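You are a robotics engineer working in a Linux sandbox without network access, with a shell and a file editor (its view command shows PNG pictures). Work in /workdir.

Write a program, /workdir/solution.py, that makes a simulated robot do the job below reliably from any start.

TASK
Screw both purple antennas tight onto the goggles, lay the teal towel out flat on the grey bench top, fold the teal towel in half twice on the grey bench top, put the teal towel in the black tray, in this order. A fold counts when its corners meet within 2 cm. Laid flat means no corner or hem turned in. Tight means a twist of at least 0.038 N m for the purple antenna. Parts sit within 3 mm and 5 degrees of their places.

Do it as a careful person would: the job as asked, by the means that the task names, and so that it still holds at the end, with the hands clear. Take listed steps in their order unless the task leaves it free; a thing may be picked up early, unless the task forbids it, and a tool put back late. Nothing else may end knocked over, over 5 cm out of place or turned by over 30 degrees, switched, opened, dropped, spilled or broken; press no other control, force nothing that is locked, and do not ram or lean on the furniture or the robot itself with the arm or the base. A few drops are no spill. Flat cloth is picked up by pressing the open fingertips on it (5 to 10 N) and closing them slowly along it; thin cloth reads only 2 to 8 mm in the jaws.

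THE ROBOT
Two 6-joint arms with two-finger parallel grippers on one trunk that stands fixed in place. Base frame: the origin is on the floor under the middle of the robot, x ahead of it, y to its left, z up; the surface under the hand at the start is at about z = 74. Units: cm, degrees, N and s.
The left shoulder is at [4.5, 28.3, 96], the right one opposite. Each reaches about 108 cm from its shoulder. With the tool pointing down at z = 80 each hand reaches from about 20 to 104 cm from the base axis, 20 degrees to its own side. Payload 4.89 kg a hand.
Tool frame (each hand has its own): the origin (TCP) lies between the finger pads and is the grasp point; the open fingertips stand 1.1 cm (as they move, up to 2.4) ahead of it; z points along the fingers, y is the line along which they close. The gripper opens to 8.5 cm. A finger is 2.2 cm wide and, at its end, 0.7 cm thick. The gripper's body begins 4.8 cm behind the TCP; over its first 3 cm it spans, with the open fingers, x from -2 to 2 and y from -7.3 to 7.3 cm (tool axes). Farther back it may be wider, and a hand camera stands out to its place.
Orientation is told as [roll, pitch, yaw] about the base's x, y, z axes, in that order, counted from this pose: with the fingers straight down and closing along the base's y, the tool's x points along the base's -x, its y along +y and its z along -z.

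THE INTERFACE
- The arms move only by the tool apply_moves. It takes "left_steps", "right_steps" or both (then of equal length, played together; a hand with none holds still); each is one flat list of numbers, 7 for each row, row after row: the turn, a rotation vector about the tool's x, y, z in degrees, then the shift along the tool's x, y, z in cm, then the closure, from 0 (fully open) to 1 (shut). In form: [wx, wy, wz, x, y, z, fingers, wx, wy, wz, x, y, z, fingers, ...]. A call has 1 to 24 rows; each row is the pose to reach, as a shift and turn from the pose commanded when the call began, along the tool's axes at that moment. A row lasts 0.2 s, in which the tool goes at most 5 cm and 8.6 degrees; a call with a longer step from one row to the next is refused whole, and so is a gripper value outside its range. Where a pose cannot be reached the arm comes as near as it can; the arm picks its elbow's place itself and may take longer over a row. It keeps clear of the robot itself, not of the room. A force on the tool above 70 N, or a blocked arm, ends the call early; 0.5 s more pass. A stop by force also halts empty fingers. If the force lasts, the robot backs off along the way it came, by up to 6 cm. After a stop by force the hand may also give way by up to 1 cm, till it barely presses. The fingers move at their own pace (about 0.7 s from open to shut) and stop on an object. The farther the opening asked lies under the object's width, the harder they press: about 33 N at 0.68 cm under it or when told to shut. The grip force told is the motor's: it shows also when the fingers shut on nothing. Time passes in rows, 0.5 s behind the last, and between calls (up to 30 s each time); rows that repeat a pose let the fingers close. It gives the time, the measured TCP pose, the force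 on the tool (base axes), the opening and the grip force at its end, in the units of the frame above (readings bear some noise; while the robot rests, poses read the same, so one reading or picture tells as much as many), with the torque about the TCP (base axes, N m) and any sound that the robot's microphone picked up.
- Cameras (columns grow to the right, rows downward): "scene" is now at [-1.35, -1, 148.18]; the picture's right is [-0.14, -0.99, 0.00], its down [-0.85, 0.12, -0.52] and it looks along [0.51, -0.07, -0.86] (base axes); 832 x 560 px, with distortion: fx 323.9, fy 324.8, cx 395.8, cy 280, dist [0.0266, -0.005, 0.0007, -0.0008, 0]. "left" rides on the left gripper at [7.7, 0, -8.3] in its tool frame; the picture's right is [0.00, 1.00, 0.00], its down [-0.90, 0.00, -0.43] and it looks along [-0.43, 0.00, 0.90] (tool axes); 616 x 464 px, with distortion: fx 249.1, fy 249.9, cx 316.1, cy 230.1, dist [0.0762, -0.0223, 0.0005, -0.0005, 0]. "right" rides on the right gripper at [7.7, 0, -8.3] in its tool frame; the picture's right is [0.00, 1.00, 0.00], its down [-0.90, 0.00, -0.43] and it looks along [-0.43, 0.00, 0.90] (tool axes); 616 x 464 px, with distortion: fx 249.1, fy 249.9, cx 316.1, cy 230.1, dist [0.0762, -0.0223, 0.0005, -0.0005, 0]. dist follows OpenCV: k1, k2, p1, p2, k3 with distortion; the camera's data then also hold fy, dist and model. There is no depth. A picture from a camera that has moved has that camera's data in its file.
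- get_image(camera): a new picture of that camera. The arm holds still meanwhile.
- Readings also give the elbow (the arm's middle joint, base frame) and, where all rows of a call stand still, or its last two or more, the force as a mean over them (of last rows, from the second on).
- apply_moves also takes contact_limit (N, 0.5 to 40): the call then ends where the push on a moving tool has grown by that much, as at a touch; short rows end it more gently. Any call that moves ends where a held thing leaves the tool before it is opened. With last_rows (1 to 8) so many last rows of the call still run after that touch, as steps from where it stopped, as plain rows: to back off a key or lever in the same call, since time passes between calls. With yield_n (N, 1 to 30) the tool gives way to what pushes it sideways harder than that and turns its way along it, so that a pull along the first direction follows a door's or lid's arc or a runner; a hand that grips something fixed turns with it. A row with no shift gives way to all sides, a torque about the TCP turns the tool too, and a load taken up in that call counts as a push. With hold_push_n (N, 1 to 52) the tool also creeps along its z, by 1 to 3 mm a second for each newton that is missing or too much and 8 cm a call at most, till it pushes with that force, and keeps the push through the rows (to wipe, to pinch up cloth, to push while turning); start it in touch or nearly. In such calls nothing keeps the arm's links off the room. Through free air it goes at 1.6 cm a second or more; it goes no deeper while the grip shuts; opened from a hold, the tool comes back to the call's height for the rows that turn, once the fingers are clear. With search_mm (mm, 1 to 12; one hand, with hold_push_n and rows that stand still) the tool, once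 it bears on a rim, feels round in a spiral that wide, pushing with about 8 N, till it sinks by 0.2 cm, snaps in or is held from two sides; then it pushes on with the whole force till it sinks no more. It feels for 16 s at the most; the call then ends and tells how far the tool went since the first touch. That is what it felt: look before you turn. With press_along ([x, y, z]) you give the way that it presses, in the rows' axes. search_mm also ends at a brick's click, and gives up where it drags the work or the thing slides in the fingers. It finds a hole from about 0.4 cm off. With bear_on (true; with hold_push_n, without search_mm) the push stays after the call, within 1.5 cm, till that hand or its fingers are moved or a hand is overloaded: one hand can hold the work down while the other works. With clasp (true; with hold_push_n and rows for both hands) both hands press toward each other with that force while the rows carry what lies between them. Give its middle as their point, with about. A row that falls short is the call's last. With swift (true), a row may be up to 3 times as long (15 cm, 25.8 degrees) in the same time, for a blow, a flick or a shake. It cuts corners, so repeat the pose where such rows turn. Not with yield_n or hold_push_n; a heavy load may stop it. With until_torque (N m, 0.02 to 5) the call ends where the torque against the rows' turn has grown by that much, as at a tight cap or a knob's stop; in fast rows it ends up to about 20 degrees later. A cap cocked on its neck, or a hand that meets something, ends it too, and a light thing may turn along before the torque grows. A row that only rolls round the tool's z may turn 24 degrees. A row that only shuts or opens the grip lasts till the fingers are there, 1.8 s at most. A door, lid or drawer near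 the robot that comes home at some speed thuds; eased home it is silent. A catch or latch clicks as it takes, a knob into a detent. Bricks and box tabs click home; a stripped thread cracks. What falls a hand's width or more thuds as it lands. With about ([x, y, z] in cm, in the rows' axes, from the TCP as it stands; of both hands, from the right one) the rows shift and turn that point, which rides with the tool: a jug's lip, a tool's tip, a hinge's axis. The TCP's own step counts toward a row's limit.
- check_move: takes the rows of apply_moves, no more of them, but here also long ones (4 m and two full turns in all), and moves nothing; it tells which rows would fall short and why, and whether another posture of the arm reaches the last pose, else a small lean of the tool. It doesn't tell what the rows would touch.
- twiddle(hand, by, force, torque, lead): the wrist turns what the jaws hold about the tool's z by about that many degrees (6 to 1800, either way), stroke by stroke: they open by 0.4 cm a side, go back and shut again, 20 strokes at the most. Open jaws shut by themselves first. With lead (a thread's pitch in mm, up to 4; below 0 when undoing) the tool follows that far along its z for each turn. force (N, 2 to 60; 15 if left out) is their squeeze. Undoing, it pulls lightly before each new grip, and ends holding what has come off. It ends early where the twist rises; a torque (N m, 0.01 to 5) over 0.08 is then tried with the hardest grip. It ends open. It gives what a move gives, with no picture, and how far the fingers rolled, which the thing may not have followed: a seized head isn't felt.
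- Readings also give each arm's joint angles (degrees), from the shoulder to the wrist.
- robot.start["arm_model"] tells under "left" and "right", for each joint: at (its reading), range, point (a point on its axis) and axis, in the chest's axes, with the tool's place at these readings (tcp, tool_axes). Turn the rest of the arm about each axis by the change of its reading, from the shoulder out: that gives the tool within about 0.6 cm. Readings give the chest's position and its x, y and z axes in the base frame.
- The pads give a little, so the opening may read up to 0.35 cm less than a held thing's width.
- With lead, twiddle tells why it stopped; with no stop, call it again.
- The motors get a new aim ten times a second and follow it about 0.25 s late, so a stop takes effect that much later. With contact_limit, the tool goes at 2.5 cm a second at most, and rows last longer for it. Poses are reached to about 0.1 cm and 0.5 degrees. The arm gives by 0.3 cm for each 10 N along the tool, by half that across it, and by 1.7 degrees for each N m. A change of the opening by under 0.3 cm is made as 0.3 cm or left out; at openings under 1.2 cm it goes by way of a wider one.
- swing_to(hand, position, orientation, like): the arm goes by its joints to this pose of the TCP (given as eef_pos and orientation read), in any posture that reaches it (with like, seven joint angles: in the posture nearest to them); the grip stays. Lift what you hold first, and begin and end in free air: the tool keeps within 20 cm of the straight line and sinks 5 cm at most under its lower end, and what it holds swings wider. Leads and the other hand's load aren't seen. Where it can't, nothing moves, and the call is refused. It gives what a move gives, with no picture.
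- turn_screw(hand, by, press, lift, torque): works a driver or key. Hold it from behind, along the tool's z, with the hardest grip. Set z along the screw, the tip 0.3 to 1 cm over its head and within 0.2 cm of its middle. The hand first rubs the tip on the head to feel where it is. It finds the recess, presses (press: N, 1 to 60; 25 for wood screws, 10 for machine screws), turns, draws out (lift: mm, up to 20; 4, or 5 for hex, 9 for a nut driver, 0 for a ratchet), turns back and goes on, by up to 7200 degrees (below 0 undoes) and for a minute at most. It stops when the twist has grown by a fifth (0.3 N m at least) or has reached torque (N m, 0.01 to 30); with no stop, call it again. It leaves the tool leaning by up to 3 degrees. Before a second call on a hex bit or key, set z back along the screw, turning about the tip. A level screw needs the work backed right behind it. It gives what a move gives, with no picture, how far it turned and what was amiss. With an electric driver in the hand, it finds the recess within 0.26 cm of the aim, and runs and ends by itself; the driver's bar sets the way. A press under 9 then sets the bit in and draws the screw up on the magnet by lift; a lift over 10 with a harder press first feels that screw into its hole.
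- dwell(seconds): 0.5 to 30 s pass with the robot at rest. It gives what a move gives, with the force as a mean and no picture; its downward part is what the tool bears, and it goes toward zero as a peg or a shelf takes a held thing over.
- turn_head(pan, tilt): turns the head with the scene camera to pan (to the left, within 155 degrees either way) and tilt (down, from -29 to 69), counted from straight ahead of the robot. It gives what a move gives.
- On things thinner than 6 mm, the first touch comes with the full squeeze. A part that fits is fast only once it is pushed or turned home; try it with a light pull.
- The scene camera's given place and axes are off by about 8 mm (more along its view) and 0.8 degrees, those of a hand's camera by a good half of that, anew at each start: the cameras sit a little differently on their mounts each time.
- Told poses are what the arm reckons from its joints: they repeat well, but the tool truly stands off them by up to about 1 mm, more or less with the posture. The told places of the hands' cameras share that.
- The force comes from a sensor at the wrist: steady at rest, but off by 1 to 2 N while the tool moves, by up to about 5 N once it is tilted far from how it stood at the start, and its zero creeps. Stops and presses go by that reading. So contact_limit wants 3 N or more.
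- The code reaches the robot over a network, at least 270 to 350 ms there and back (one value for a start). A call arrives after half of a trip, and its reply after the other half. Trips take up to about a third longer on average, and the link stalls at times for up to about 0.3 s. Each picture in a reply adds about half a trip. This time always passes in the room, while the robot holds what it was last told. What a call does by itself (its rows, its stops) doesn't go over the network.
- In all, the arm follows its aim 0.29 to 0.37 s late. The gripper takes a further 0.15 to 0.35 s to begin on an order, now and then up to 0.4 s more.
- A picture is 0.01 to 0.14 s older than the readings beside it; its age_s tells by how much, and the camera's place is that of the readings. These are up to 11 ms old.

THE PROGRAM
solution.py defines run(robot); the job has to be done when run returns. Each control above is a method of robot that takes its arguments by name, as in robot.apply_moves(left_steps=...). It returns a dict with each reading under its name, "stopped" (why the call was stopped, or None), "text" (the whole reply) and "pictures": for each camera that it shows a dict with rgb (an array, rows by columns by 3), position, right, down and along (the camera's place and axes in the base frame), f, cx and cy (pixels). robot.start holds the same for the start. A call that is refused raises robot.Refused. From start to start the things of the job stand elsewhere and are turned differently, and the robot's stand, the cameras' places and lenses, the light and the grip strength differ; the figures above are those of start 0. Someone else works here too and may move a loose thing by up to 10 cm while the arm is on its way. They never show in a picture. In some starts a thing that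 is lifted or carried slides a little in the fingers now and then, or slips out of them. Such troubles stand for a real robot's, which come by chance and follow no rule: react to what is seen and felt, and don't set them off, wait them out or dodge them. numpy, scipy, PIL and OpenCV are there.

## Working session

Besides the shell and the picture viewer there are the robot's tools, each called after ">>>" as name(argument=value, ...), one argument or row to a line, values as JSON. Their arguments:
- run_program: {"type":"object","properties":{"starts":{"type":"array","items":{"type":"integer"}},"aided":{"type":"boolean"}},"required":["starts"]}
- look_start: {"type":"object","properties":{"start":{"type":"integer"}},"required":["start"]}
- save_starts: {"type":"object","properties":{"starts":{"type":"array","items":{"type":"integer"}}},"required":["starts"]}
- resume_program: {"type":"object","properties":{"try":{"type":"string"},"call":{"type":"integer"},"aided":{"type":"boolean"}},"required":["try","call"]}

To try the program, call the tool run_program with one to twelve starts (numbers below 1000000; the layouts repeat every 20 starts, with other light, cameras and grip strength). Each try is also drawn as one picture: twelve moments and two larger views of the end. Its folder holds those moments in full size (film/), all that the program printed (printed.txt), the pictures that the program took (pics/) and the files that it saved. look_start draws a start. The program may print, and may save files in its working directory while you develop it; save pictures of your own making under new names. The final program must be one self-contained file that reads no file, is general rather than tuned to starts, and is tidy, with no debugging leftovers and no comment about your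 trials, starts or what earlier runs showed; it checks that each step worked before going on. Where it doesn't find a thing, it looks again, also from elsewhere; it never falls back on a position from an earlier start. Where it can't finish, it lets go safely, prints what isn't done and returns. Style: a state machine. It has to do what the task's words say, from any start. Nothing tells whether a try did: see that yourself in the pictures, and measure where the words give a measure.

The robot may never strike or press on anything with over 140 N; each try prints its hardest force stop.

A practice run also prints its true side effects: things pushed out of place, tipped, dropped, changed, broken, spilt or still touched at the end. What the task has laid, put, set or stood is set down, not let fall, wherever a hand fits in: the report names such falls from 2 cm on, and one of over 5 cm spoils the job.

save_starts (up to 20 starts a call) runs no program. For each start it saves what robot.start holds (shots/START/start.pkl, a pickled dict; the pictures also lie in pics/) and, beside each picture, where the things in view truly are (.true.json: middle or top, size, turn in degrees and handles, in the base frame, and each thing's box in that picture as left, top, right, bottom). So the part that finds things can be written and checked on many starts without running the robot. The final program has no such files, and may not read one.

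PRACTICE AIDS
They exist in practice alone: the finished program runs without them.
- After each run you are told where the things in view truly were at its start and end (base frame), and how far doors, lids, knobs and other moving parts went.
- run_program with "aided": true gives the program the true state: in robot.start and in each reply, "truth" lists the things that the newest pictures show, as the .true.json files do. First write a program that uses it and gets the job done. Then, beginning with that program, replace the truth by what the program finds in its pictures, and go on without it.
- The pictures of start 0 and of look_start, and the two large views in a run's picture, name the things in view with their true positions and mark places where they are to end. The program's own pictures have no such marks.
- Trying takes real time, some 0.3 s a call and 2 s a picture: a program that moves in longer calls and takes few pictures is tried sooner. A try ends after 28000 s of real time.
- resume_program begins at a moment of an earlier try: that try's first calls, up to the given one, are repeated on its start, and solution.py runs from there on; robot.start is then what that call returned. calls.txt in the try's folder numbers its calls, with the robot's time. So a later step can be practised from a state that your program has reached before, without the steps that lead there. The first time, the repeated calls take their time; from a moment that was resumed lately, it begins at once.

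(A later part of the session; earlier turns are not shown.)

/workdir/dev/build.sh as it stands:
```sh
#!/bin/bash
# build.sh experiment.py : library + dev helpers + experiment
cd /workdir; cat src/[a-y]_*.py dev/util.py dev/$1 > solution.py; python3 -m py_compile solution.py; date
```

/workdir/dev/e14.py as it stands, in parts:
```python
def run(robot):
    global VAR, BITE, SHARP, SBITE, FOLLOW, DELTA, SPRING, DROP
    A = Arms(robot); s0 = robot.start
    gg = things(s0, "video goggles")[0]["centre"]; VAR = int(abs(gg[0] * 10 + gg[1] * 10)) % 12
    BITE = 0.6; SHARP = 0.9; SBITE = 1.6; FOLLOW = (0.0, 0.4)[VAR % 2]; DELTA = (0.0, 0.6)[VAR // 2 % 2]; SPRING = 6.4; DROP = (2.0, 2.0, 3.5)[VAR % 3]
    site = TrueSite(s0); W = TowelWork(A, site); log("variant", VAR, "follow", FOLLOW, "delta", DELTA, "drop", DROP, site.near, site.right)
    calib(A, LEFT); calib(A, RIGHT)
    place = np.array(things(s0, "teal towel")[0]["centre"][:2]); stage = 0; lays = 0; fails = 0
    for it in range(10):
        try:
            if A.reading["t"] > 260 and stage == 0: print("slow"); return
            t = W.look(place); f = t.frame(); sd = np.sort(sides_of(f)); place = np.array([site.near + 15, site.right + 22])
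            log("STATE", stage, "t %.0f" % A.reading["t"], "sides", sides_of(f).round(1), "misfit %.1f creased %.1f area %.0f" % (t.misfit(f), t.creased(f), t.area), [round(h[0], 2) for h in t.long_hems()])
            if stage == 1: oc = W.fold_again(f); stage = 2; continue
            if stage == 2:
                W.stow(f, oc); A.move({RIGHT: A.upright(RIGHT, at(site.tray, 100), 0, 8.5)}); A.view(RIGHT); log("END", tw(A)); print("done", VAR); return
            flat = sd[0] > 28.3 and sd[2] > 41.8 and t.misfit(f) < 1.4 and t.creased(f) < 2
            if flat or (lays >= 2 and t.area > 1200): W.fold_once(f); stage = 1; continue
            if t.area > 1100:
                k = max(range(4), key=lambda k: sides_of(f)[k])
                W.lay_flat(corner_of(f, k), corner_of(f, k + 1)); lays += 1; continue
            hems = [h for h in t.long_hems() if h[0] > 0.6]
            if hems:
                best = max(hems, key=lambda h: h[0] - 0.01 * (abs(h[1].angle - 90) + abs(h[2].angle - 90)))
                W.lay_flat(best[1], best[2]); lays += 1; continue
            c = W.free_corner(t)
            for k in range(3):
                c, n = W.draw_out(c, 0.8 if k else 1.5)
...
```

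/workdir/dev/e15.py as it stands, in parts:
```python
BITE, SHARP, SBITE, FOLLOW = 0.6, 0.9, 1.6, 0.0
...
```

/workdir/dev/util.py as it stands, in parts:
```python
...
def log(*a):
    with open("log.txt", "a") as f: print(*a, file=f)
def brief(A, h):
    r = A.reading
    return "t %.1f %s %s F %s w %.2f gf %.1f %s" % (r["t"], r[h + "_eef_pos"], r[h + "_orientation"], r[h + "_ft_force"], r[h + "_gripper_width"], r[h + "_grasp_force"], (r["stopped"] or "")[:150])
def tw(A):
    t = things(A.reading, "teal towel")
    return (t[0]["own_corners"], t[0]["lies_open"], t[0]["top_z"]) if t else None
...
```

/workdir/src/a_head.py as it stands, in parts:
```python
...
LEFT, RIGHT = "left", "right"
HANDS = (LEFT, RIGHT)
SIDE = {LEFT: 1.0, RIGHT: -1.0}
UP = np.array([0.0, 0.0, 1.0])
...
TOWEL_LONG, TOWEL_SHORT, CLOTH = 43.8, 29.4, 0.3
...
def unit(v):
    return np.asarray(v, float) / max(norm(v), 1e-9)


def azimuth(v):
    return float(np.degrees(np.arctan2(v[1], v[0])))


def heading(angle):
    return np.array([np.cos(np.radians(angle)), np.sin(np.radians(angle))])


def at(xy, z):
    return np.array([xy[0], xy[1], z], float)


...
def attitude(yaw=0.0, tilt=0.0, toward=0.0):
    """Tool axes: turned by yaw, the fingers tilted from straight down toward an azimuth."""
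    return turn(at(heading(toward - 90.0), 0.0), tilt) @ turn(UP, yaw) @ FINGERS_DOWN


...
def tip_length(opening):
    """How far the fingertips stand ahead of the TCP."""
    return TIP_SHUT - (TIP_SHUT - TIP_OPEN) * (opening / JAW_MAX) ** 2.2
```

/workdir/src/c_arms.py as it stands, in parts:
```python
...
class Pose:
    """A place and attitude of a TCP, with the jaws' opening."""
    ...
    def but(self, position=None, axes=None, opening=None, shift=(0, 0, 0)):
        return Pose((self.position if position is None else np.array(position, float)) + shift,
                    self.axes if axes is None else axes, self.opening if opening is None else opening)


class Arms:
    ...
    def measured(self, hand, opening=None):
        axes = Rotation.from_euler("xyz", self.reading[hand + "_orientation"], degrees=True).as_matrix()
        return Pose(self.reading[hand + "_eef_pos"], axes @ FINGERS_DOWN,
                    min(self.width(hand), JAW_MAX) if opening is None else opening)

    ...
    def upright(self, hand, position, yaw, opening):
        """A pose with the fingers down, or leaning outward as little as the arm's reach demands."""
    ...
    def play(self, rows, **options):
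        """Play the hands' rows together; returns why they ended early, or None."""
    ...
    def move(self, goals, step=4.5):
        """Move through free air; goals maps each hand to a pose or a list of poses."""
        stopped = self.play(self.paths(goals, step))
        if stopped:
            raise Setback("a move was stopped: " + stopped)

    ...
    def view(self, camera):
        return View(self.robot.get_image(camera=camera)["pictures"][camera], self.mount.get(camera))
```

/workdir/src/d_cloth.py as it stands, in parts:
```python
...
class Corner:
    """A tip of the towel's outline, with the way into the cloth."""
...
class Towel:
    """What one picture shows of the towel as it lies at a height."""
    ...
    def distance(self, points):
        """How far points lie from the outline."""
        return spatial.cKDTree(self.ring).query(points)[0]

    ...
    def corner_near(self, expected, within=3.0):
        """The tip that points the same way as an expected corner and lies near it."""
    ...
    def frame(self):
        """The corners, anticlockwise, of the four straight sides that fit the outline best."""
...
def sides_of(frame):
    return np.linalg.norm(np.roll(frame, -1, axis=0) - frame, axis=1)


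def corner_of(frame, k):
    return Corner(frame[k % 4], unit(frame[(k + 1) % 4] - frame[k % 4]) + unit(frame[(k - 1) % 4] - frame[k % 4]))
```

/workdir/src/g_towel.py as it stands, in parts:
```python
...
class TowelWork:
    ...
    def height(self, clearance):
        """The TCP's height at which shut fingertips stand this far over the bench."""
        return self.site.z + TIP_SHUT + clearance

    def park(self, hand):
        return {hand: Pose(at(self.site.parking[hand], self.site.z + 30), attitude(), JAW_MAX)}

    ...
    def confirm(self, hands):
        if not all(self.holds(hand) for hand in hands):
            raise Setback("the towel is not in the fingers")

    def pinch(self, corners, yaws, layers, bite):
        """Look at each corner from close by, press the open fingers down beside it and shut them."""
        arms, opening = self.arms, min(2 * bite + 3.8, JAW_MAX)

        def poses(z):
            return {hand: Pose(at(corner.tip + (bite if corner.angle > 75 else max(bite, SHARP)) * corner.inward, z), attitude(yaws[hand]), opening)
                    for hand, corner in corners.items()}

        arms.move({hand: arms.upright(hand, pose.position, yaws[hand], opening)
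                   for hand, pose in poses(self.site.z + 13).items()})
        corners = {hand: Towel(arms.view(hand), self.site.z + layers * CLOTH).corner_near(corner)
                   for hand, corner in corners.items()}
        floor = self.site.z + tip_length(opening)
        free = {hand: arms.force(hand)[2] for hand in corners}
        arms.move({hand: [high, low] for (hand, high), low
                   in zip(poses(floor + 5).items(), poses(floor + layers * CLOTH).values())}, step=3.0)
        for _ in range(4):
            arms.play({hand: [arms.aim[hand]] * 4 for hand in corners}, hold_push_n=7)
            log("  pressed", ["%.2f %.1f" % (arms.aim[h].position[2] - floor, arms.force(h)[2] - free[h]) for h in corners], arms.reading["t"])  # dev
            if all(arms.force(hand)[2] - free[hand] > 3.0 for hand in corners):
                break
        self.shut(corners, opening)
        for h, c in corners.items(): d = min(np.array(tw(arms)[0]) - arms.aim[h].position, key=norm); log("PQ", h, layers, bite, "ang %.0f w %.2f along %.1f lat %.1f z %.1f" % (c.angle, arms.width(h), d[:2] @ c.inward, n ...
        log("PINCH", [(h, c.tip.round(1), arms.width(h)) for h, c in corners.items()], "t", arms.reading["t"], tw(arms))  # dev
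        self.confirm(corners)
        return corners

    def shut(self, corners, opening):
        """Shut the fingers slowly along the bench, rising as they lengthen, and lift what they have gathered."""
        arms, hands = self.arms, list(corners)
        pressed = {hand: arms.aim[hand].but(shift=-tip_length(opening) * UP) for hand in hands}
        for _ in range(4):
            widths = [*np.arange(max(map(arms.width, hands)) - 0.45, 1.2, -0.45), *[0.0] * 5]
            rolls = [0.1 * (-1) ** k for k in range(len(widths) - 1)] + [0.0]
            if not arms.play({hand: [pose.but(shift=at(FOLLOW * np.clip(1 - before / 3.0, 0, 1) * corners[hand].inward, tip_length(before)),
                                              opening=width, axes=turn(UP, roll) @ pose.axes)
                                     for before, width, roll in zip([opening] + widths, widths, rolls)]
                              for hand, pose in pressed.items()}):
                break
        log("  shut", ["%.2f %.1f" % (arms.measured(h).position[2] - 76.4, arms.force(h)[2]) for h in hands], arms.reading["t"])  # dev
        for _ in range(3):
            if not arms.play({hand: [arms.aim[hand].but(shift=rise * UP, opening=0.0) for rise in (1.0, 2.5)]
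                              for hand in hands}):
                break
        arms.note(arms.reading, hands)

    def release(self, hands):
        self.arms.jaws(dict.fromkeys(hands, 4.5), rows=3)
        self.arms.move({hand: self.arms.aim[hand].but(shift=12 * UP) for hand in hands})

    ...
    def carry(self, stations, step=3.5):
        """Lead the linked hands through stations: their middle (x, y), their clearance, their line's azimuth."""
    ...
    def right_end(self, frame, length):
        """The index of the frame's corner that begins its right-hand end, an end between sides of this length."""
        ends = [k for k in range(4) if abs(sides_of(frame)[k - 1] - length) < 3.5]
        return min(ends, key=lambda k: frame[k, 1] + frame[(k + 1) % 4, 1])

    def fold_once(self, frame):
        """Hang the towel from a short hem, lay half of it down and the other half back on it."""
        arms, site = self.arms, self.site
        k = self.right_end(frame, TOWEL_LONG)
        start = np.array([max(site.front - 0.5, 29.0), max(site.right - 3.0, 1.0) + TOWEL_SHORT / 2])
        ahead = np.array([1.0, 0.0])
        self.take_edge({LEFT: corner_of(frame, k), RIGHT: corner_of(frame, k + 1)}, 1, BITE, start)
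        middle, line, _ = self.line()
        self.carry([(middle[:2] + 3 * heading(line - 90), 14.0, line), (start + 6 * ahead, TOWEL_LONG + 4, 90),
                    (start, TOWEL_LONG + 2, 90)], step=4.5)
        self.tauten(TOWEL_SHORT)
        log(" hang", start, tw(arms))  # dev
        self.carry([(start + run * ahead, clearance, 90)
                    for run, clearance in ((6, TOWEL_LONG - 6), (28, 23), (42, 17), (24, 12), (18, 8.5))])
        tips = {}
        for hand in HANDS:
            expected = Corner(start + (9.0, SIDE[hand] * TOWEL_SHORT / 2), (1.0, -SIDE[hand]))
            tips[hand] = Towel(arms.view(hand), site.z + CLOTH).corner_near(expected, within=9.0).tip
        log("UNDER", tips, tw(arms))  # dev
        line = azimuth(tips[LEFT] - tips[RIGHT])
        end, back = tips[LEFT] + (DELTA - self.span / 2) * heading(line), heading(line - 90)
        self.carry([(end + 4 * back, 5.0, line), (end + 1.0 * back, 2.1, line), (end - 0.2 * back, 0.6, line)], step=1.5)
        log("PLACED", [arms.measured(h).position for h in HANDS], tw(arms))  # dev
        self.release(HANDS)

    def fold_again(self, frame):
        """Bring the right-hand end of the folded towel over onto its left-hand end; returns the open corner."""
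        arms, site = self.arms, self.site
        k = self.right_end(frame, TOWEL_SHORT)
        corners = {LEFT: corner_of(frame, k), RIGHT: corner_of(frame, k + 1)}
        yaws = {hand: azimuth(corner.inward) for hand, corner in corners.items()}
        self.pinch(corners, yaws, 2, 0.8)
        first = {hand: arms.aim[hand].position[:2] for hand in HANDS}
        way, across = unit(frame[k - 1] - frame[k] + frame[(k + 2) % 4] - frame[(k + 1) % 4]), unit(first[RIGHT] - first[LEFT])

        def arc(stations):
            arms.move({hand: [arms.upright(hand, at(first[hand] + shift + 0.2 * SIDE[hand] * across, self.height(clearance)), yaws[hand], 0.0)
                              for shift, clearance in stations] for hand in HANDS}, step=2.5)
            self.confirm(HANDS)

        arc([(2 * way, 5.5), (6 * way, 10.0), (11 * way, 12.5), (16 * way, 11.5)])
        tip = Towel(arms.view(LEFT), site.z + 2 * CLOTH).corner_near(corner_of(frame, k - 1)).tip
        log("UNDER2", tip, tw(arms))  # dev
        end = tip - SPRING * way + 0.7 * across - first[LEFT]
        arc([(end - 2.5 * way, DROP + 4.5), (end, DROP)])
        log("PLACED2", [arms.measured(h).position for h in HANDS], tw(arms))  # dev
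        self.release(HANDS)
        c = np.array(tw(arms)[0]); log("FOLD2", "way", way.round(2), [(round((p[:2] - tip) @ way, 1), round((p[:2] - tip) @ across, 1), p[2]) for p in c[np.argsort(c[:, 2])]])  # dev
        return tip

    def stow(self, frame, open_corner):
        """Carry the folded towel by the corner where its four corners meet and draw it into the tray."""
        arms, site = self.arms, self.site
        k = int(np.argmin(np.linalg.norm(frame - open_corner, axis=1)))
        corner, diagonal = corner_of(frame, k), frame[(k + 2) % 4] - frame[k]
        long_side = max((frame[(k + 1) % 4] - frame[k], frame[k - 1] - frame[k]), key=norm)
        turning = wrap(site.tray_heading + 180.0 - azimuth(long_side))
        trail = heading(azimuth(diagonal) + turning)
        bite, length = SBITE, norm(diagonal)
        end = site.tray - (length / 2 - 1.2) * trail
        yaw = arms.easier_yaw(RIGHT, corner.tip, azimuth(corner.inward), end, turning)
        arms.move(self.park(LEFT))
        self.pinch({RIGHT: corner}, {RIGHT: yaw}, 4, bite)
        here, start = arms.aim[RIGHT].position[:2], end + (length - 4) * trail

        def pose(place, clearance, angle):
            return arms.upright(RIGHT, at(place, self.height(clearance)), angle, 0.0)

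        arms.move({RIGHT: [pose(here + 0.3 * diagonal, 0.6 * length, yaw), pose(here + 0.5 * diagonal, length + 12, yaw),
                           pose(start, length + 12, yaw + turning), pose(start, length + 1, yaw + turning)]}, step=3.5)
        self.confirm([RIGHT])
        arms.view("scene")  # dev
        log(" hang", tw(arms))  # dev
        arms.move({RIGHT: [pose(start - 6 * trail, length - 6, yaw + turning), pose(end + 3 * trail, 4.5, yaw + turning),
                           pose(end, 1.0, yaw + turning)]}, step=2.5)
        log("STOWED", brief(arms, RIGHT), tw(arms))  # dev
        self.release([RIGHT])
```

```bash
cd /workdir; python3 - <<'E'
s=open('src/g_towel.py').read()
s=s.replace("shift=at(FOLLOW * np.clip(1 - before / 3.0, 0, 1) * corners[hand].inward, tip_length(before)),\n                                              opening=width, axes","shift=tip_length(before) * UP, opening=width, axes").replace(', "follow", FOLLOW)',')')
s=s.replace('''        self.carry([(middle[:2] + 3 * heading(line - 90), 14.0, line), (start + 6 * ahead, TOWEL_LONG + 4, 90),
                    (start, TOWEL_LONG + 2, 90)], step=4.5)
''','''        self.carry([(middle[:2] + 3 * heading(line - 90), 14.0, line)], step=4.5)
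        self.yaws = {hand: yaw - SIDE[hand] * TOE for hand, yaw in self.yaws.items()}
        self.carry([(start + 6 * ahead, TOWEL_LONG + 4, 90), (start, TOWEL_LONG + 2, 90)], step=4.5)
''')
a=s.index("    def fold_again(self"); b=s.index("    def stow(self")
s=s[:a]+'''    def fold_again(self, frame):
        """Bring the right-hand end of the folded towel over onto its left-hand end; returns the open corner."""
        arms, site = self.arms, self.site
        k = self.right_end(frame, TOWEL_SHORT)
        corners = {LEFT: corner_of(frame, k), RIGHT: corner_of(frame, k + 1)}
        if MODE == 0: del corners[RIGHT]
        yaws = {hand: azimuth(corner.inward) for hand, corner in corners.items()}
        corners[LEFT].tip = corners[LEFT].tip
        self.pinch(corners, yaws, 2, 1.0)
        first = {hand: arms.aim[hand].position[:2] for hand in corners}
        way, across = unit(frame[k - 1] - frame[k] + frame[(k + 2) % 4] - frame[(k + 1) % 4]), unit(frame[(k + 1) % 4] - frame[k])

        def arc(stations):
            arms.move({hand: [arms.upright(hand, at(first[hand] + shift + (extra * way + (0.2 + extra ** 2 / 38) * across) * (hand == LEFT) - 0.2 * across * (hand == RIGHT), self.height(clearance)), yaws[hand], 0.0)
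                              for shift, clearance, extra in stations] for hand in corners}, step=2.5)
            self.confirm(corners)

        arc([(2 * way, 5.5, 0), (6 * way, 10.0, 0), (11 * way, 12.5, 0), (16 * way, 11.5, 0)])
        tip = Towel(arms.view(LEFT), site.z + 2 * CLOTH).corner_near(corner_of(frame, k - 1)).tip
        log("UNDER2", tip, tw(arms))  # dev
        def report(name): c = np.array(tw(arms)[0]); log(name, " ".join("%s(%.1f %.1f %.1f)" % (n, (c[i, :2] - tip) @ way, (c[i, :2] - tip) @ across, c[i, 2] - 74) for n, i in zip("CDBA", order)))
        c = np.array(tw(arms)[0]); order = np.argsort(c[:, 2])[[0, 1, 3, 2]]
        end = tip - 7.0 * way + 0.7 * across - first[LEFT] + (MODE == 2) * 2.0 * across
        arc([(end - 2.5 * way, 8.5, 4.0), (end, 3.5, 6.0)])
        log("PLACED2", [arms.measured(h).position for h in HANDS], tw(arms))  # dev
        self.release(corners)
        arms.move({LEFT: Pose(at(tip + 5 * way + 2 * across, site.z + 16), attitude(azimuth(across - way)), 5.0), **self.park(RIGHT)})
        arms.view(LEFT); report("OVER")
        c = np.array(tw(arms)[0]); B, A = c[order[2], :2], c[order[3], :2]
        corner = Corner(A, across - way)
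        self.pinch({LEFT: corner}, {LEFT: azimuth(corner.inward)}, 2, 0.8, trust=True); report("GRIP")
        held = arms.aim[LEFT]
        end = tip - 0.3 * way + 0.4 * across
        arms.move({LEFT: [held.but(at(end + run * way, self.height(clearance))) for run, clearance in ((2, 5.5), (-4, 8.5), (-1.2, 3.5), (0, 1.7))]}, step=2.0)
        report("SET"); self.release([LEFT]); report("FOLD2")
        self.order = order
        return tip

'''+s[b:]
s=s.replace("def pinch(self, corners, yaws, layers, bite):","def pinch(self, corners, yaws, layers, bite, trust=False):").replace("        corners = {hand: Towel(arms.view(hand), self.site.z + layers * CLOTH).corner_near(corner)\n","        corners = corners if trust and arms.view(LEFT) else {hand: Towel(arms.view(hand), self.site.z + layers * CLOTH).corner_near(corner)\n")
s=s.replace('''        log("STOWED", brief(arms, RIGHT), tw(arms))  # dev
        self.release([RIGHT])''','''        def report(name): c = np.array(tw(arms)[0]); log(name, " ".join("%s(%.1f %.1f %.1f)" % (n, (c[i, :2] - end) @ trail, np.cross(trail, c[i, :2] - end), c[i, 2] - 74) for n, i in zip("CDBA", self.order)), "max %.1f" % spatial.distance.pdist(c[:, :2]).max())
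        report("STOWED"); self.release([RIGHT]); report("FREE")
        arms.move({RIGHT: [pose(end + 2.2 * trail, 8, yaw + turning), pose(end + 2.2 * trail, 4.5, yaw + turning)]})
        arms.play({RIGHT: [pose(end + 2.2 * trail, z, yaw + turning) for z in np.arange(4.2, 1.6, -0.3)]}, contact_limit=3)
        arms.move({RIGHT: pose(end + 2.2 * trail, 9, yaw + turning)}); report("PATTED")''')
open('src/g_towel.py','w').write(s)
e=open('dev/e14.py').read()
e=e.replace("global VAR, BITE, SHARP, SBITE, FOLLOW, DELTA, SPRING, DROP","global VAR, BITE, SHARP, SBITE, DELTA, MODE, TOE")
e=e.replace("FOLLOW = (0.0, 0.4)[VAR % 2]; DELTA = (0.0, 0.6)[VAR // 2 % 2]; SPRING = 6.4; DROP = (2.0, 2.0, 3.5)[VAR % 3]","DELTA = 1.0; MODE = (0, 1, 2, 1)[VAR % 4]; TOE = (20, 35)[VAR // 4 % 2]")
e=e.replace('"follow", FOLLOW, "delta", DELTA, "drop", DROP','"mode", MODE, "toe", TOE')
e=e.replace("k = max(range(4), key=lambda k: sides_of(f)[k])","d = t.distance(f); k = min((k for k in range(4) if sides_of(f)[k] > 35), key=lambda k: max(d[k], d[(k + 1) % 4], 1.3) - 0.05 * sides_of(f)[k]); log('  corner gaps', d.round(1), k)")
open('dev/e16.py','w').write(e)
E
dev/build.sh e16.py
```

```text
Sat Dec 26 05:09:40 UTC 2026
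```

>>> run_program(
  starts=[0,1,2,4,6,7,8,9,12,14,17,19],
  aided=true,
)

```text
start 0: the program ran to its end; ended at 79 s after 40 calls; force stops 0; side effects: none; picture: runs/018_start0/film.png
truly, at the start (base frame, cm): video goggles middle [31.5, -10.3, 76.6], turned 123.0 degrees; purple antenna middle [56.8, -22.8, 74.8], turned 45.0 degrees; purple antenna middle [51.7, -28.4, 74.8], turned 152.0 degrees; teal towel middle [47.5, 4.2, 76.1], its own corners [[45.8, 6.1, 74.3], [38.9, -5.5, 74.7], [64.9, 5.4, 74.3], [40.1, 15.3, 75.2]], 32% lying open; grey bench top top [54.9, 26.0, 74.0], turned -90.0 degrees; black tray top [38.9, -41.8, 74.4], turned -90.0 degrees; antenna holder middle [48.9, -19.0, 74.9], turned -90.0 degrees; black tray middle [38.9, -41.8, 75.7], turned -90.0 degrees
truly, at the end (base frame, cm): video goggles middle [31.5, -10.3, 76.6], turned 123.0 degrees; purple antenna middle [56.8, -22.8, 74.8], turned 45.0 degrees; purple antenna middle [51.7, -28.4, 74.8], turned 152.0 degrees; teal towel middle [54.9, 47.9, 75.4], its own corners [[52.8, 25.6, 76.7], [48.7, 40.8, 74.2], [57.6, 60.4, 79.7], [57.8, 63.1, 74.3]], 39% lying open; grey bench top top [54.9, 26.0, 74.0], turned -90.0 degrees; black tray top [38.9, -41.8, 74.4], turned -90.0 degrees; antenna holder middle [48.9, -19.0, 74.9], turned -90.0 degrees; black tray middle [38.9, -41.8, 75.7], turned -90.0 degrees
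setback 0 the towel is not in the fingers

start 1: the program ran to its end; ended at 162 s after 74 calls; force stops 0; side effects: none; picture: runs/018_start1/film.png
truly, at the start (base frame, cm): video goggles middle [41.7, -35.2, 76.6], turned 88.0 degrees; purple antenna middle [50.4, -43.4, 74.8], turned 168.0 degrees; purple antenna middle [33.3, -27.5, 74.8], turned -95.0 degrees; teal towel middle [51.1, -10.5, 76.5], its own corners [[49.5, -8.0, 74.3], [43.7, -19.6, 74.9], [57.8, -6.9, 74.3], [43.0, 0.7, 74.3]], 24% lying open; grey bench top top [59.9, 11.0, 74.0], turned -90.0 degrees; black tray top [43.9, -56.8, 74.4], turned -90.0 degrees; antenna holder middle [53.9, -34.0, 74.9], turned -90.0 degrees; black tray middle [43.9, -56.8, 75.7], turned -90.0 degrees
truly, at the end (base frame, cm): video goggles middle [41.7, -35.2, 76.6], turned 88.0 degrees; purple antenna middle [50.4, -43.4, 74.8], turned 168.0 degrees; purple antenna middle [33.3, -27.5, 74.8], turned -95.0 degrees; teal towel middle [53.4, 5.4, 74.4], its own corners [[69.2, 25.7, 76.9], [43.2, 27.9, 74.3], [37.5, -15.5, 74.3], [67.0, -15.9, 74.4]], 91% lying open; grey bench top top [59.9, 11.0, 74.0], turned -90.0 degrees; antenna holder middle [53.9, -34.0, 74.9], turned -90.0 degrees
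setback 0 a corner of the towel is not where it wa

start 2: the program ran to its end; ended at 273 s after 119 calls; force stops 0; side effects: none; picture: runs/018_start2/film.png
truly, at the start (base frame, cm): video goggles middle [49.7, -9.7, 76.6], turned -178.0 degrees; purple antenna middle [64.6, -17.9, 74.8], turned 125.0 degrees; purple antenna middle [64.9, -11.2, 75.5], turned -130.0 degrees; teal towel middle [53.7, 11.9, 76.6], its own corners [[51.4, 15.5, 74.3], [46.9, 2.2, 74.9], [61.7, 16.2, 74.9], [45.5, 23.1, 74.3]], 24% lying open; grey bench top top [69.9, 31.0, 74.0], turned -90.0 degrees; black tray top [53.9, -36.8, 74.4], turned -90.0 degrees; black tray middle [53.9, -36.8, 75.7], turned -90.0 degrees; antenna holder middle [62.3, -10.2, 74.9], turned -90.0 degrees
truly, at the end (base frame, cm): video goggles middle [49.7, -9.7, 76.6], turned -178.0 degrees; purple antenna middle [64.6, -17.9, 74.8], turned 125.0 degrees; purple antenna middle [64.9, -11.2, 75.5], turned -130.0 degrees; teal towel middle [53.3, 28.1, 74.3], its own corners [[68.2, 6.7, 74.3], [39.7, 6.2, 74.5], [39.7, 49.9, 74.3], [68.5, 49.2, 74.8]], 97% lying open; grey bench top top [69.9, 31.0, 74.0], turned -90.0 degrees; antenna holder middle [62.3, -10.2, 74.9], turned -90.0 degrees
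slow

start 4: the program ran to its end; ended at 285 s after 130 calls; force stops 0; side effects: none; picture: runs/018_start4/film.png
truly, at the start (base frame, cm): video goggles middle [49.9, -23.1, 76.6], turned -72.0 degrees; purple antenna middle [71.1, -24.3, 74.8], turned -41.0 degrees; purple antenna middle [69.8, -29.9, 74.8], turned -108.0 degrees; teal towel middle [56.0, -4.2, 76.3], its own corners [[54.9, -2.5, 74.3], [50.1, -14.2, 74.3], [65.8, 0.5, 74.3], [46.8, 5.4, 74.3]], 26% lying open; grey bench top top [69.9, 16.0, 74.0], turned -90.0 degrees; black tray top [53.9, -51.8, 74.4], turned -90.0 degrees; black tray middle [53.9, -51.8, 75.7], turned -90.0 degrees; antenna holder middle [63.9, -29.0, 74.9], turned -90.0 degrees
truly, at the end (base frame, cm): video goggles middle [49.9, -23.1, 76.6], turned -72.0 degrees; purple antenna middle [71.1, -24.3, 74.8], turned -41.0 degrees; purple antenna middle [69.8, -29.9, 74.8], turned -108.0 degrees; teal towel middle [54.1, -52.2, 76.1], its own corners [[54.2, -45.6, 74.7], [69.7, -53.9, 75.2], [70.6, -53.0, 77.1], [48.0, -41.2, 74.7]], 33% lying open; grey bench top top [69.9, 16.0, 74.0], turned -90.0 degrees; black tray top [56.6, -51.3, 74.4], turned -88.0 degrees; black tray middle [56.6, -51.3, 75.7], turned -88.0 degrees; antenna holder middle [63.9, -29.0, 74.9], turned -90.0 degrees; folded orange t-shirt middle [54.4, 78.2, 77.1], turned -89.0 degrees; folded orange t-shirt middle [55.2, 78.7, 75.0], turned -91.0 degrees
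done 4

start 6: the program ran to its end; ended at 267 s after 123 calls; force stops 0; side effects: none; picture: runs/018_start6/film.png
truly, at the start (base frame, cm): video goggles middle [35.1, -13.2, 76.6], turned -1.0 degrees; purple antenna middle [56.4, -17.9, 74.8], turned -121.0 degrees; purple antenna middle [54.5, -13.9, 74.8], turned -132.0 degrees; teal towel middle [47.1, 2.4, 76.3], its own corners [[46.2, 4.3, 74.3], [39.3, -5.7, 74.6], [57.4, -4.8, 77.1], [40.4, 15.1, 74.3]], 24% lying open; grey bench top top [54.9, 26.0, 74.0], turned -90.0 degrees; black tray top [38.9, -41.8, 74.4], turned -90.0 degrees; antenna holder middle [48.9, -19.0, 74.9], turned -90.0 degrees; black tray middle [38.9, -41.8, 75.7], turned -90.0 degrees
truly, at the end (base frame, cm): video goggles middle [35.1, -13.2, 76.6], turned -1.0 degrees; purple antenna middle [56.4, -17.9, 74.8], turned -121.0 degrees; purple antenna middle [54.5, -13.9, 74.8], turned -132.0 degrees; teal towel middle [55.7, 29.0, 74.7], its own corners [[37.7, 48.2, 74.3], [66.6, 45.0, 74.4], [66.5, 3.6, 74.6], [58.2, 30.0, 74.3]], 55% lying open; grey bench top top [54.9, 26.0, 74.0], turned -90.0 degrees; antenna holder middle [48.9, -19.0, 74.9], turned -90.0 degrees; orange club t-shirt middle [72.8, 87.0, 77.5], its own corners (two of the hem, then the upper outer ends) [[64.7, 87.4, 74.2], [72.3, 89.3, 74.1], [74.4, 77.2, 74.1], [66.7, 94.3, 74.3]], the middle of its top edge [81.9, 81.7, 74.2], 17% lying open
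slow

start 7: the program ran to its end; ended at 289 s after 132 calls; force stops 2, the hardest at 70 N; side effects: none; picture: runs/018_start7/film.png
truly, at the start (base frame, cm): video goggles middle [40.3, -16.4, 76.6], turned -66.0 degrees; purple antenna middle [61.2, -15.4, 74.8], turned -148.0 degrees; purple antenna middle [63.6, -30.1, 74.8], turned 36.0 degrees; teal towel middle [56.4, -2.0, 76.4], its own corners [[54.9, 0.9, 74.3], [48.9, -10.9, 75.0], [63.9, -0.2, 74.3], [48.6, 9.6, 74.3]], 24% lying open; grey bench top top [64.9, 21.0, 74.0], turned -90.0 degrees; black tray top [48.9, -46.8, 74.4], turned -90.0 degrees; antenna holder middle [58.9, -24.0, 74.9], turned -90.0 degrees; black tray middle [48.9, -46.8, 75.7], turned -90.0 degrees
truly, at the end (base frame, cm): video goggles middle [40.3, -16.4, 76.6], turned -66.0 degrees; purple antenna middle [61.2, -15.4, 74.8], turned -148.0 degrees; purple antenna middle [63.6, -30.1, 74.8], turned 36.0 degrees; teal towel middle [46.3, -44.8, 76.2], its own corners [[60.6, -56.1, 74.7], [45.7, -44.7, 74.7], [47.5, -35.5, 75.7], [62.3, -52.5, 74.7]], 40% lying open; grey bench top top [64.9, 21.0, 74.0], turned -90.0 degrees; black tray top [49.0, -46.8, 74.4], turned -90.0 degrees; black tray middle [49.0, -46.8, 75.7], turned -90.0 degrees; antenna holder middle [58.9, -24.0, 74.9], turned -90.0 degrees; folded orange t-shirt middle [49.4, 83.2, 77.1], turned -89.0 degrees
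done 11

start 8: the program ran to its end; ended at 250 s after 114 calls; force stops 0; side effects: none; picture: runs/018_start8/film.png
truly, at the start (base frame, cm): video goggles middle [43.9, -14.4, 76.6], turned 91.0 degrees; purple antenna middle [68.0, -19.1, 74.8], turned -11.0 degrees; purple antenna middle [59.5, -23.6, 75.4], turned 4.0 degrees; teal towel middle [51.7, 3.7, 76.6], its own corners [[50.4, 6.2, 74.3], [44.9, -5.7, 74.4], [57.4, -6.0, 78.8], [44.0, 16.4, 74.3]], 24% lying open; grey bench top top [64.9, 26.0, 74.0], turned -90.0 degrees; black tray top [48.9, -41.8, 74.4], turned -90.0 degrees; black tray middle [48.9, -41.8, 75.7], turned -90.0 degrees; antenna holder middle [60.7, -17.4, 74.9], turned -88.0 degrees
truly, at the end (base frame, cm): video goggles middle [43.9, -14.4, 76.6], turned 91.0 degrees; purple antenna middle [68.0, -19.1, 74.8], turned -11.0 degrees; purple antenna middle [59.5, -23.6, 75.4], turned 4.0 degrees; teal towel middle [43.6, -36.3, 76.2], its own corners [[62.8, -45.0, 76.7], [48.3, -41.2, 75.1], [31.9, -19.7, 74.5], [49.7, -28.4, 75.0]], 35% lying open; grey bench top top [64.9, 26.0, 74.0], turned -90.0 degrees; black tray top [48.9, -41.8, 74.4], turned -90.0 degrees; black tray middle [48.9, -41.8, 75.7], turned -90.0 degrees; antenna holder middle [60.7, -17.4, 74.9], turned -88.0 degrees
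done 7

start 9: the program ran to its end; ended at 272 s after 127 calls; force stops 0; side effects: none; picture: runs/018_start9/film.png
truly, at the start (base frame, cm): video goggles middle [41.3, -12.8, 76.6], turned 125.0 degrees; purple antenna middle [65.5, -11.7, 74.8], turned -101.0 degrees; purple antenna middle [65.2, -23.1, 74.8], turned -47.0 degrees; teal towel middle [59.8, 7.8, 76.5], its own corners [[59.6, 10.8, 74.3], [50.8, 0.2, 74.6], [67.2, 10.9, 75.0], [56.1, 22.1, 74.3]], 24% lying open; grey bench top top [64.9, 26.0, 74.0], turned -90.0 degrees; black tray top [48.9, -41.8, 74.4], turned -90.0 degrees; antenna holder middle [58.9, -19.0, 74.9], turned -90.0 degrees; black tray middle [48.9, -41.8, 75.7], turned -90.0 degrees
truly, at the end (base frame, cm): video goggles middle [41.3, -12.8, 76.6], turned 125.0 degrees; purple antenna middle [65.5, -11.7, 74.8], turned -101.0 degrees; purple antenna middle [65.2, -23.1, 74.8], turned -47.0 degrees; teal towel middle [49.9, -41.0, 76.4], its own corners [[60.2, -50.1, 74.7], [59.1, -47.7, 74.7], [58.7, -36.8, 75.5], [60.8, -49.6, 75.8]], 28% lying open; grey bench top top [64.9, 26.0, 74.0], turned -90.0 degrees; black tray top [48.9, -41.8, 74.4], turned -90.0 degrees; black tray middle [48.9, -41.8, 75.7], turned -90.0 degrees; antenna holder middle [58.9, -19.0, 74.9], turned -90.0 degrees
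done 9

start 12: the program ran to its end; ended at 304 s after 148 calls; force stops 0; side effects: none; picture: runs/018_start12/film.png
truly, at the start (base frame, cm): video goggles middle [30.9, -9.5, 76.6], turned 79.0 degrees; purple antenna middle [51.4, -3.9, 74.8], turned 28.0 degrees; purple antenna middle [52.3, -22.7, 74.8], turned -109.0 degrees; teal towel middle [51.4, 15.7, 76.4], its own corners [[50.3, 19.3, 74.3], [42.4, 7.8, 74.6], [59.1, 18.6, 75.6], [47.8, 30.5, 74.3]], 26% lying open; grey bench top top [54.9, 31.0, 74.0], turned -90.0 degrees; black tray top [38.9, -36.8, 74.4], turned -90.0 degrees; antenna holder middle [48.9, -14.0, 74.9], turned -90.0 degrees; black tray middle [38.9, -36.8, 75.7], turned -90.0 degrees
truly, at the end (base frame, cm): video goggles middle [30.9, -9.5, 76.6], turned 79.0 degrees; purple antenna middle [51.4, -3.9, 74.8], turned 28.0 degrees; purple antenna middle [52.3, -22.7, 74.8], turned -109.0 degrees; teal towel middle [34.1, -29.8, 76.6], its own corners [[47.0, -49.2, 75.2], [39.2, -25.6, 79.8], [41.7, -15.9, 74.3], [32.7, -25.5, 74.3]], 35% lying open; grey bench top top [54.9, 31.0, 74.0], turned -90.0 degrees; black tray top [38.6, -38.2, 74.4], turned -94.0 degrees; black tray middle [38.6, -38.2, 75.7], turned -94.0 degrees; antenna holder middle [48.9, -14.0, 74.9], turned -90.0 degrees
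done 10

start 14: the program ran to its end; ended at 298 s after 136 calls; force stops 0; side effects: none; picture: runs/018_start14/film.png
truly, at the start (base frame, cm): video goggles middle [49.6, -26.7, 76.6], turned 130.0 degrees; purple antenna middle [78.3, -28.1, 74.8], turned -80.0 degrees; purple antenna middle [61.1, -37.1, 74.8], turned 40.0 degrees; teal towel middle [68.0, -9.2, 76.5], its own corners [[66.9, -6.7, 74.3], [59.9, -17.9, 74.6], [77.8, -15.8, 74.9], [61.5, 3.0, 74.3]], 26% lying open; grey bench top top [74.9, 11.0, 74.0], turned -90.0 degrees; black tray top [58.9, -56.8, 74.4], turned -90.0 degrees; antenna holder middle [68.9, -34.0, 74.9], turned -90.0 degrees; black tray middle [58.9, -56.8, 75.7], turned -90.0 degrees
truly, at the end (base frame, cm): video goggles middle [49.6, -26.7, 76.6], turned 130.0 degrees; purple antenna middle [78.3, -28.1, 74.8], turned -80.0 degrees; purple antenna middle [61.1, -37.1, 74.8], turned 40.0 degrees; teal towel middle [59.6, -56.5, 76.0], its own corners [[69.7, -63.4, 74.7], [72.0, -64.3, 74.7], [72.3, -64.3, 75.3], [66.1, -52.7, 74.7]], 29% lying open; grey bench top top [74.9, 11.0, 74.0], turned -90.0 degrees; black tray top [58.9, -56.9, 74.4], turned -90.0 degrees; black tray middle [58.9, -56.9, 75.7], turned -90.0 degrees; antenna holder middle [68.9, -34.0, 74.9], turned -90.0 degrees; folded orange t-shirt middle [59.4, 73.2, 77.1], turned -89.0 degrees; folded orange t-shirt middle [60.2, 73.7, 75.0], turned -91.0 degrees
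done 1

start 17: the program ran to its end; ended at 320 s after 150 calls; force stops 1, the hardest at 70 N; side effects: none; picture: runs/018_start17/film.png
truly, at the start (base frame, cm): video goggles middle [35.4, -25.6, 76.6], turned 1.0 degrees; purple antenna middle [46.6, -14.6, 74.8], turned 60.0 degrees; purple antenna middle [57.6, -21.0, 74.8], turned 7.0 degrees; teal towel middle [53.0, -1.1, 76.6], its own corners [[52.4, 1.2, 74.3], [44.0, -9.0, 74.7], [60.8, -0.2, 75.3], [49.3, 14.2, 74.3]], 25% lying open; grey bench top top [59.9, 21.0, 74.0], turned -90.0 degrees; black tray top [43.9, -46.8, 74.4], turned -90.0 degrees; antenna holder middle [53.9, -24.0, 74.9], turned -90.0 degrees; black tray middle [43.9, -46.8, 75.7], turned -90.0 degrees
truly, at the end (base frame, cm): video goggles middle [35.4, -25.6, 76.6], turned 1.0 degrees; purple antenna middle [46.6, -14.6, 74.8], turned 60.0 degrees; purple antenna middle [57.6, -21.0, 74.8], turned 7.0 degrees; teal towel middle [42.7, -44.3, 76.7], its own corners [[40.9, -43.4, 74.6], [55.2, -51.7, 75.7], [55.9, -54.0, 75.0], [39.8, -48.3, 74.7]], 27% lying open; grey bench top top [59.9, 21.0, 74.0], turned -90.0 degrees; black tray top [44.1, -46.7, 74.4], turned -90.0 degrees; black tray middle [44.1, -46.7, 75.7], turned -90.0 degrees; antenna holder middle [53.9, -24.0, 74.9], turned -90.0 degrees; folded orange t-shirt middle [44.3, 83.2, 77.1], turned -89.0 degrees; folded orange t-shirt middle [45.2, 83.7, 75.0], turned -91.0 degrees
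done 2

start 19: the program ran to its end; ended at 251 s after 116 calls; force stops 0; side effects: none; picture: runs/018_start19/film.png
truly, at the start (base frame, cm): video goggles middle [55.5, -4.1, 76.6], turned 6.0 degrees; purple antenna middle [47.3, -15.0, 74.8], turned -129.0 degrees; purple antenna middle [76.9, -23.5, 74.8], turned -114.0 degrees; teal towel middle [61.7, 16.2, 76.4], its own corners [[60.7, 19.0, 74.3], [54.9, 6.8, 74.7], [67.4, 7.8, 78.3], [57.8, 31.1, 74.3]], 23% lying open; grey bench top top [74.9, 31.0, 74.0], turned -90.0 degrees; black tray top [58.9, -36.8, 74.4], turned -90.0 degrees; antenna holder middle [68.9, -14.0, 74.9], turned -90.0 degrees; black tray middle [58.9, -36.8, 75.7], turned -90.0 degrees
truly, at the end (base frame, cm): video goggles middle [55.5, -4.1, 76.6], turned 6.0 degrees; purple antenna middle [47.3, -15.0, 74.8], turned -129.0 degrees; purple antenna middle [76.9, -23.5, 74.8], turned -114.0 degrees; teal towel middle [59.5, 34.4, 75.5], its own corners [[50.8, 44.8, 74.3], [49.6, 38.9, 74.8], [49.8, 38.1, 74.3], [49.3, 41.1, 75.7]], 26% lying open; grey bench top top [74.9, 31.0, 74.0], turned -90.0 degrees; black tray top [58.9, -36.8, 74.4], turned -90.0 degrees
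setback 2 a move was stopped: the arm fell short
```

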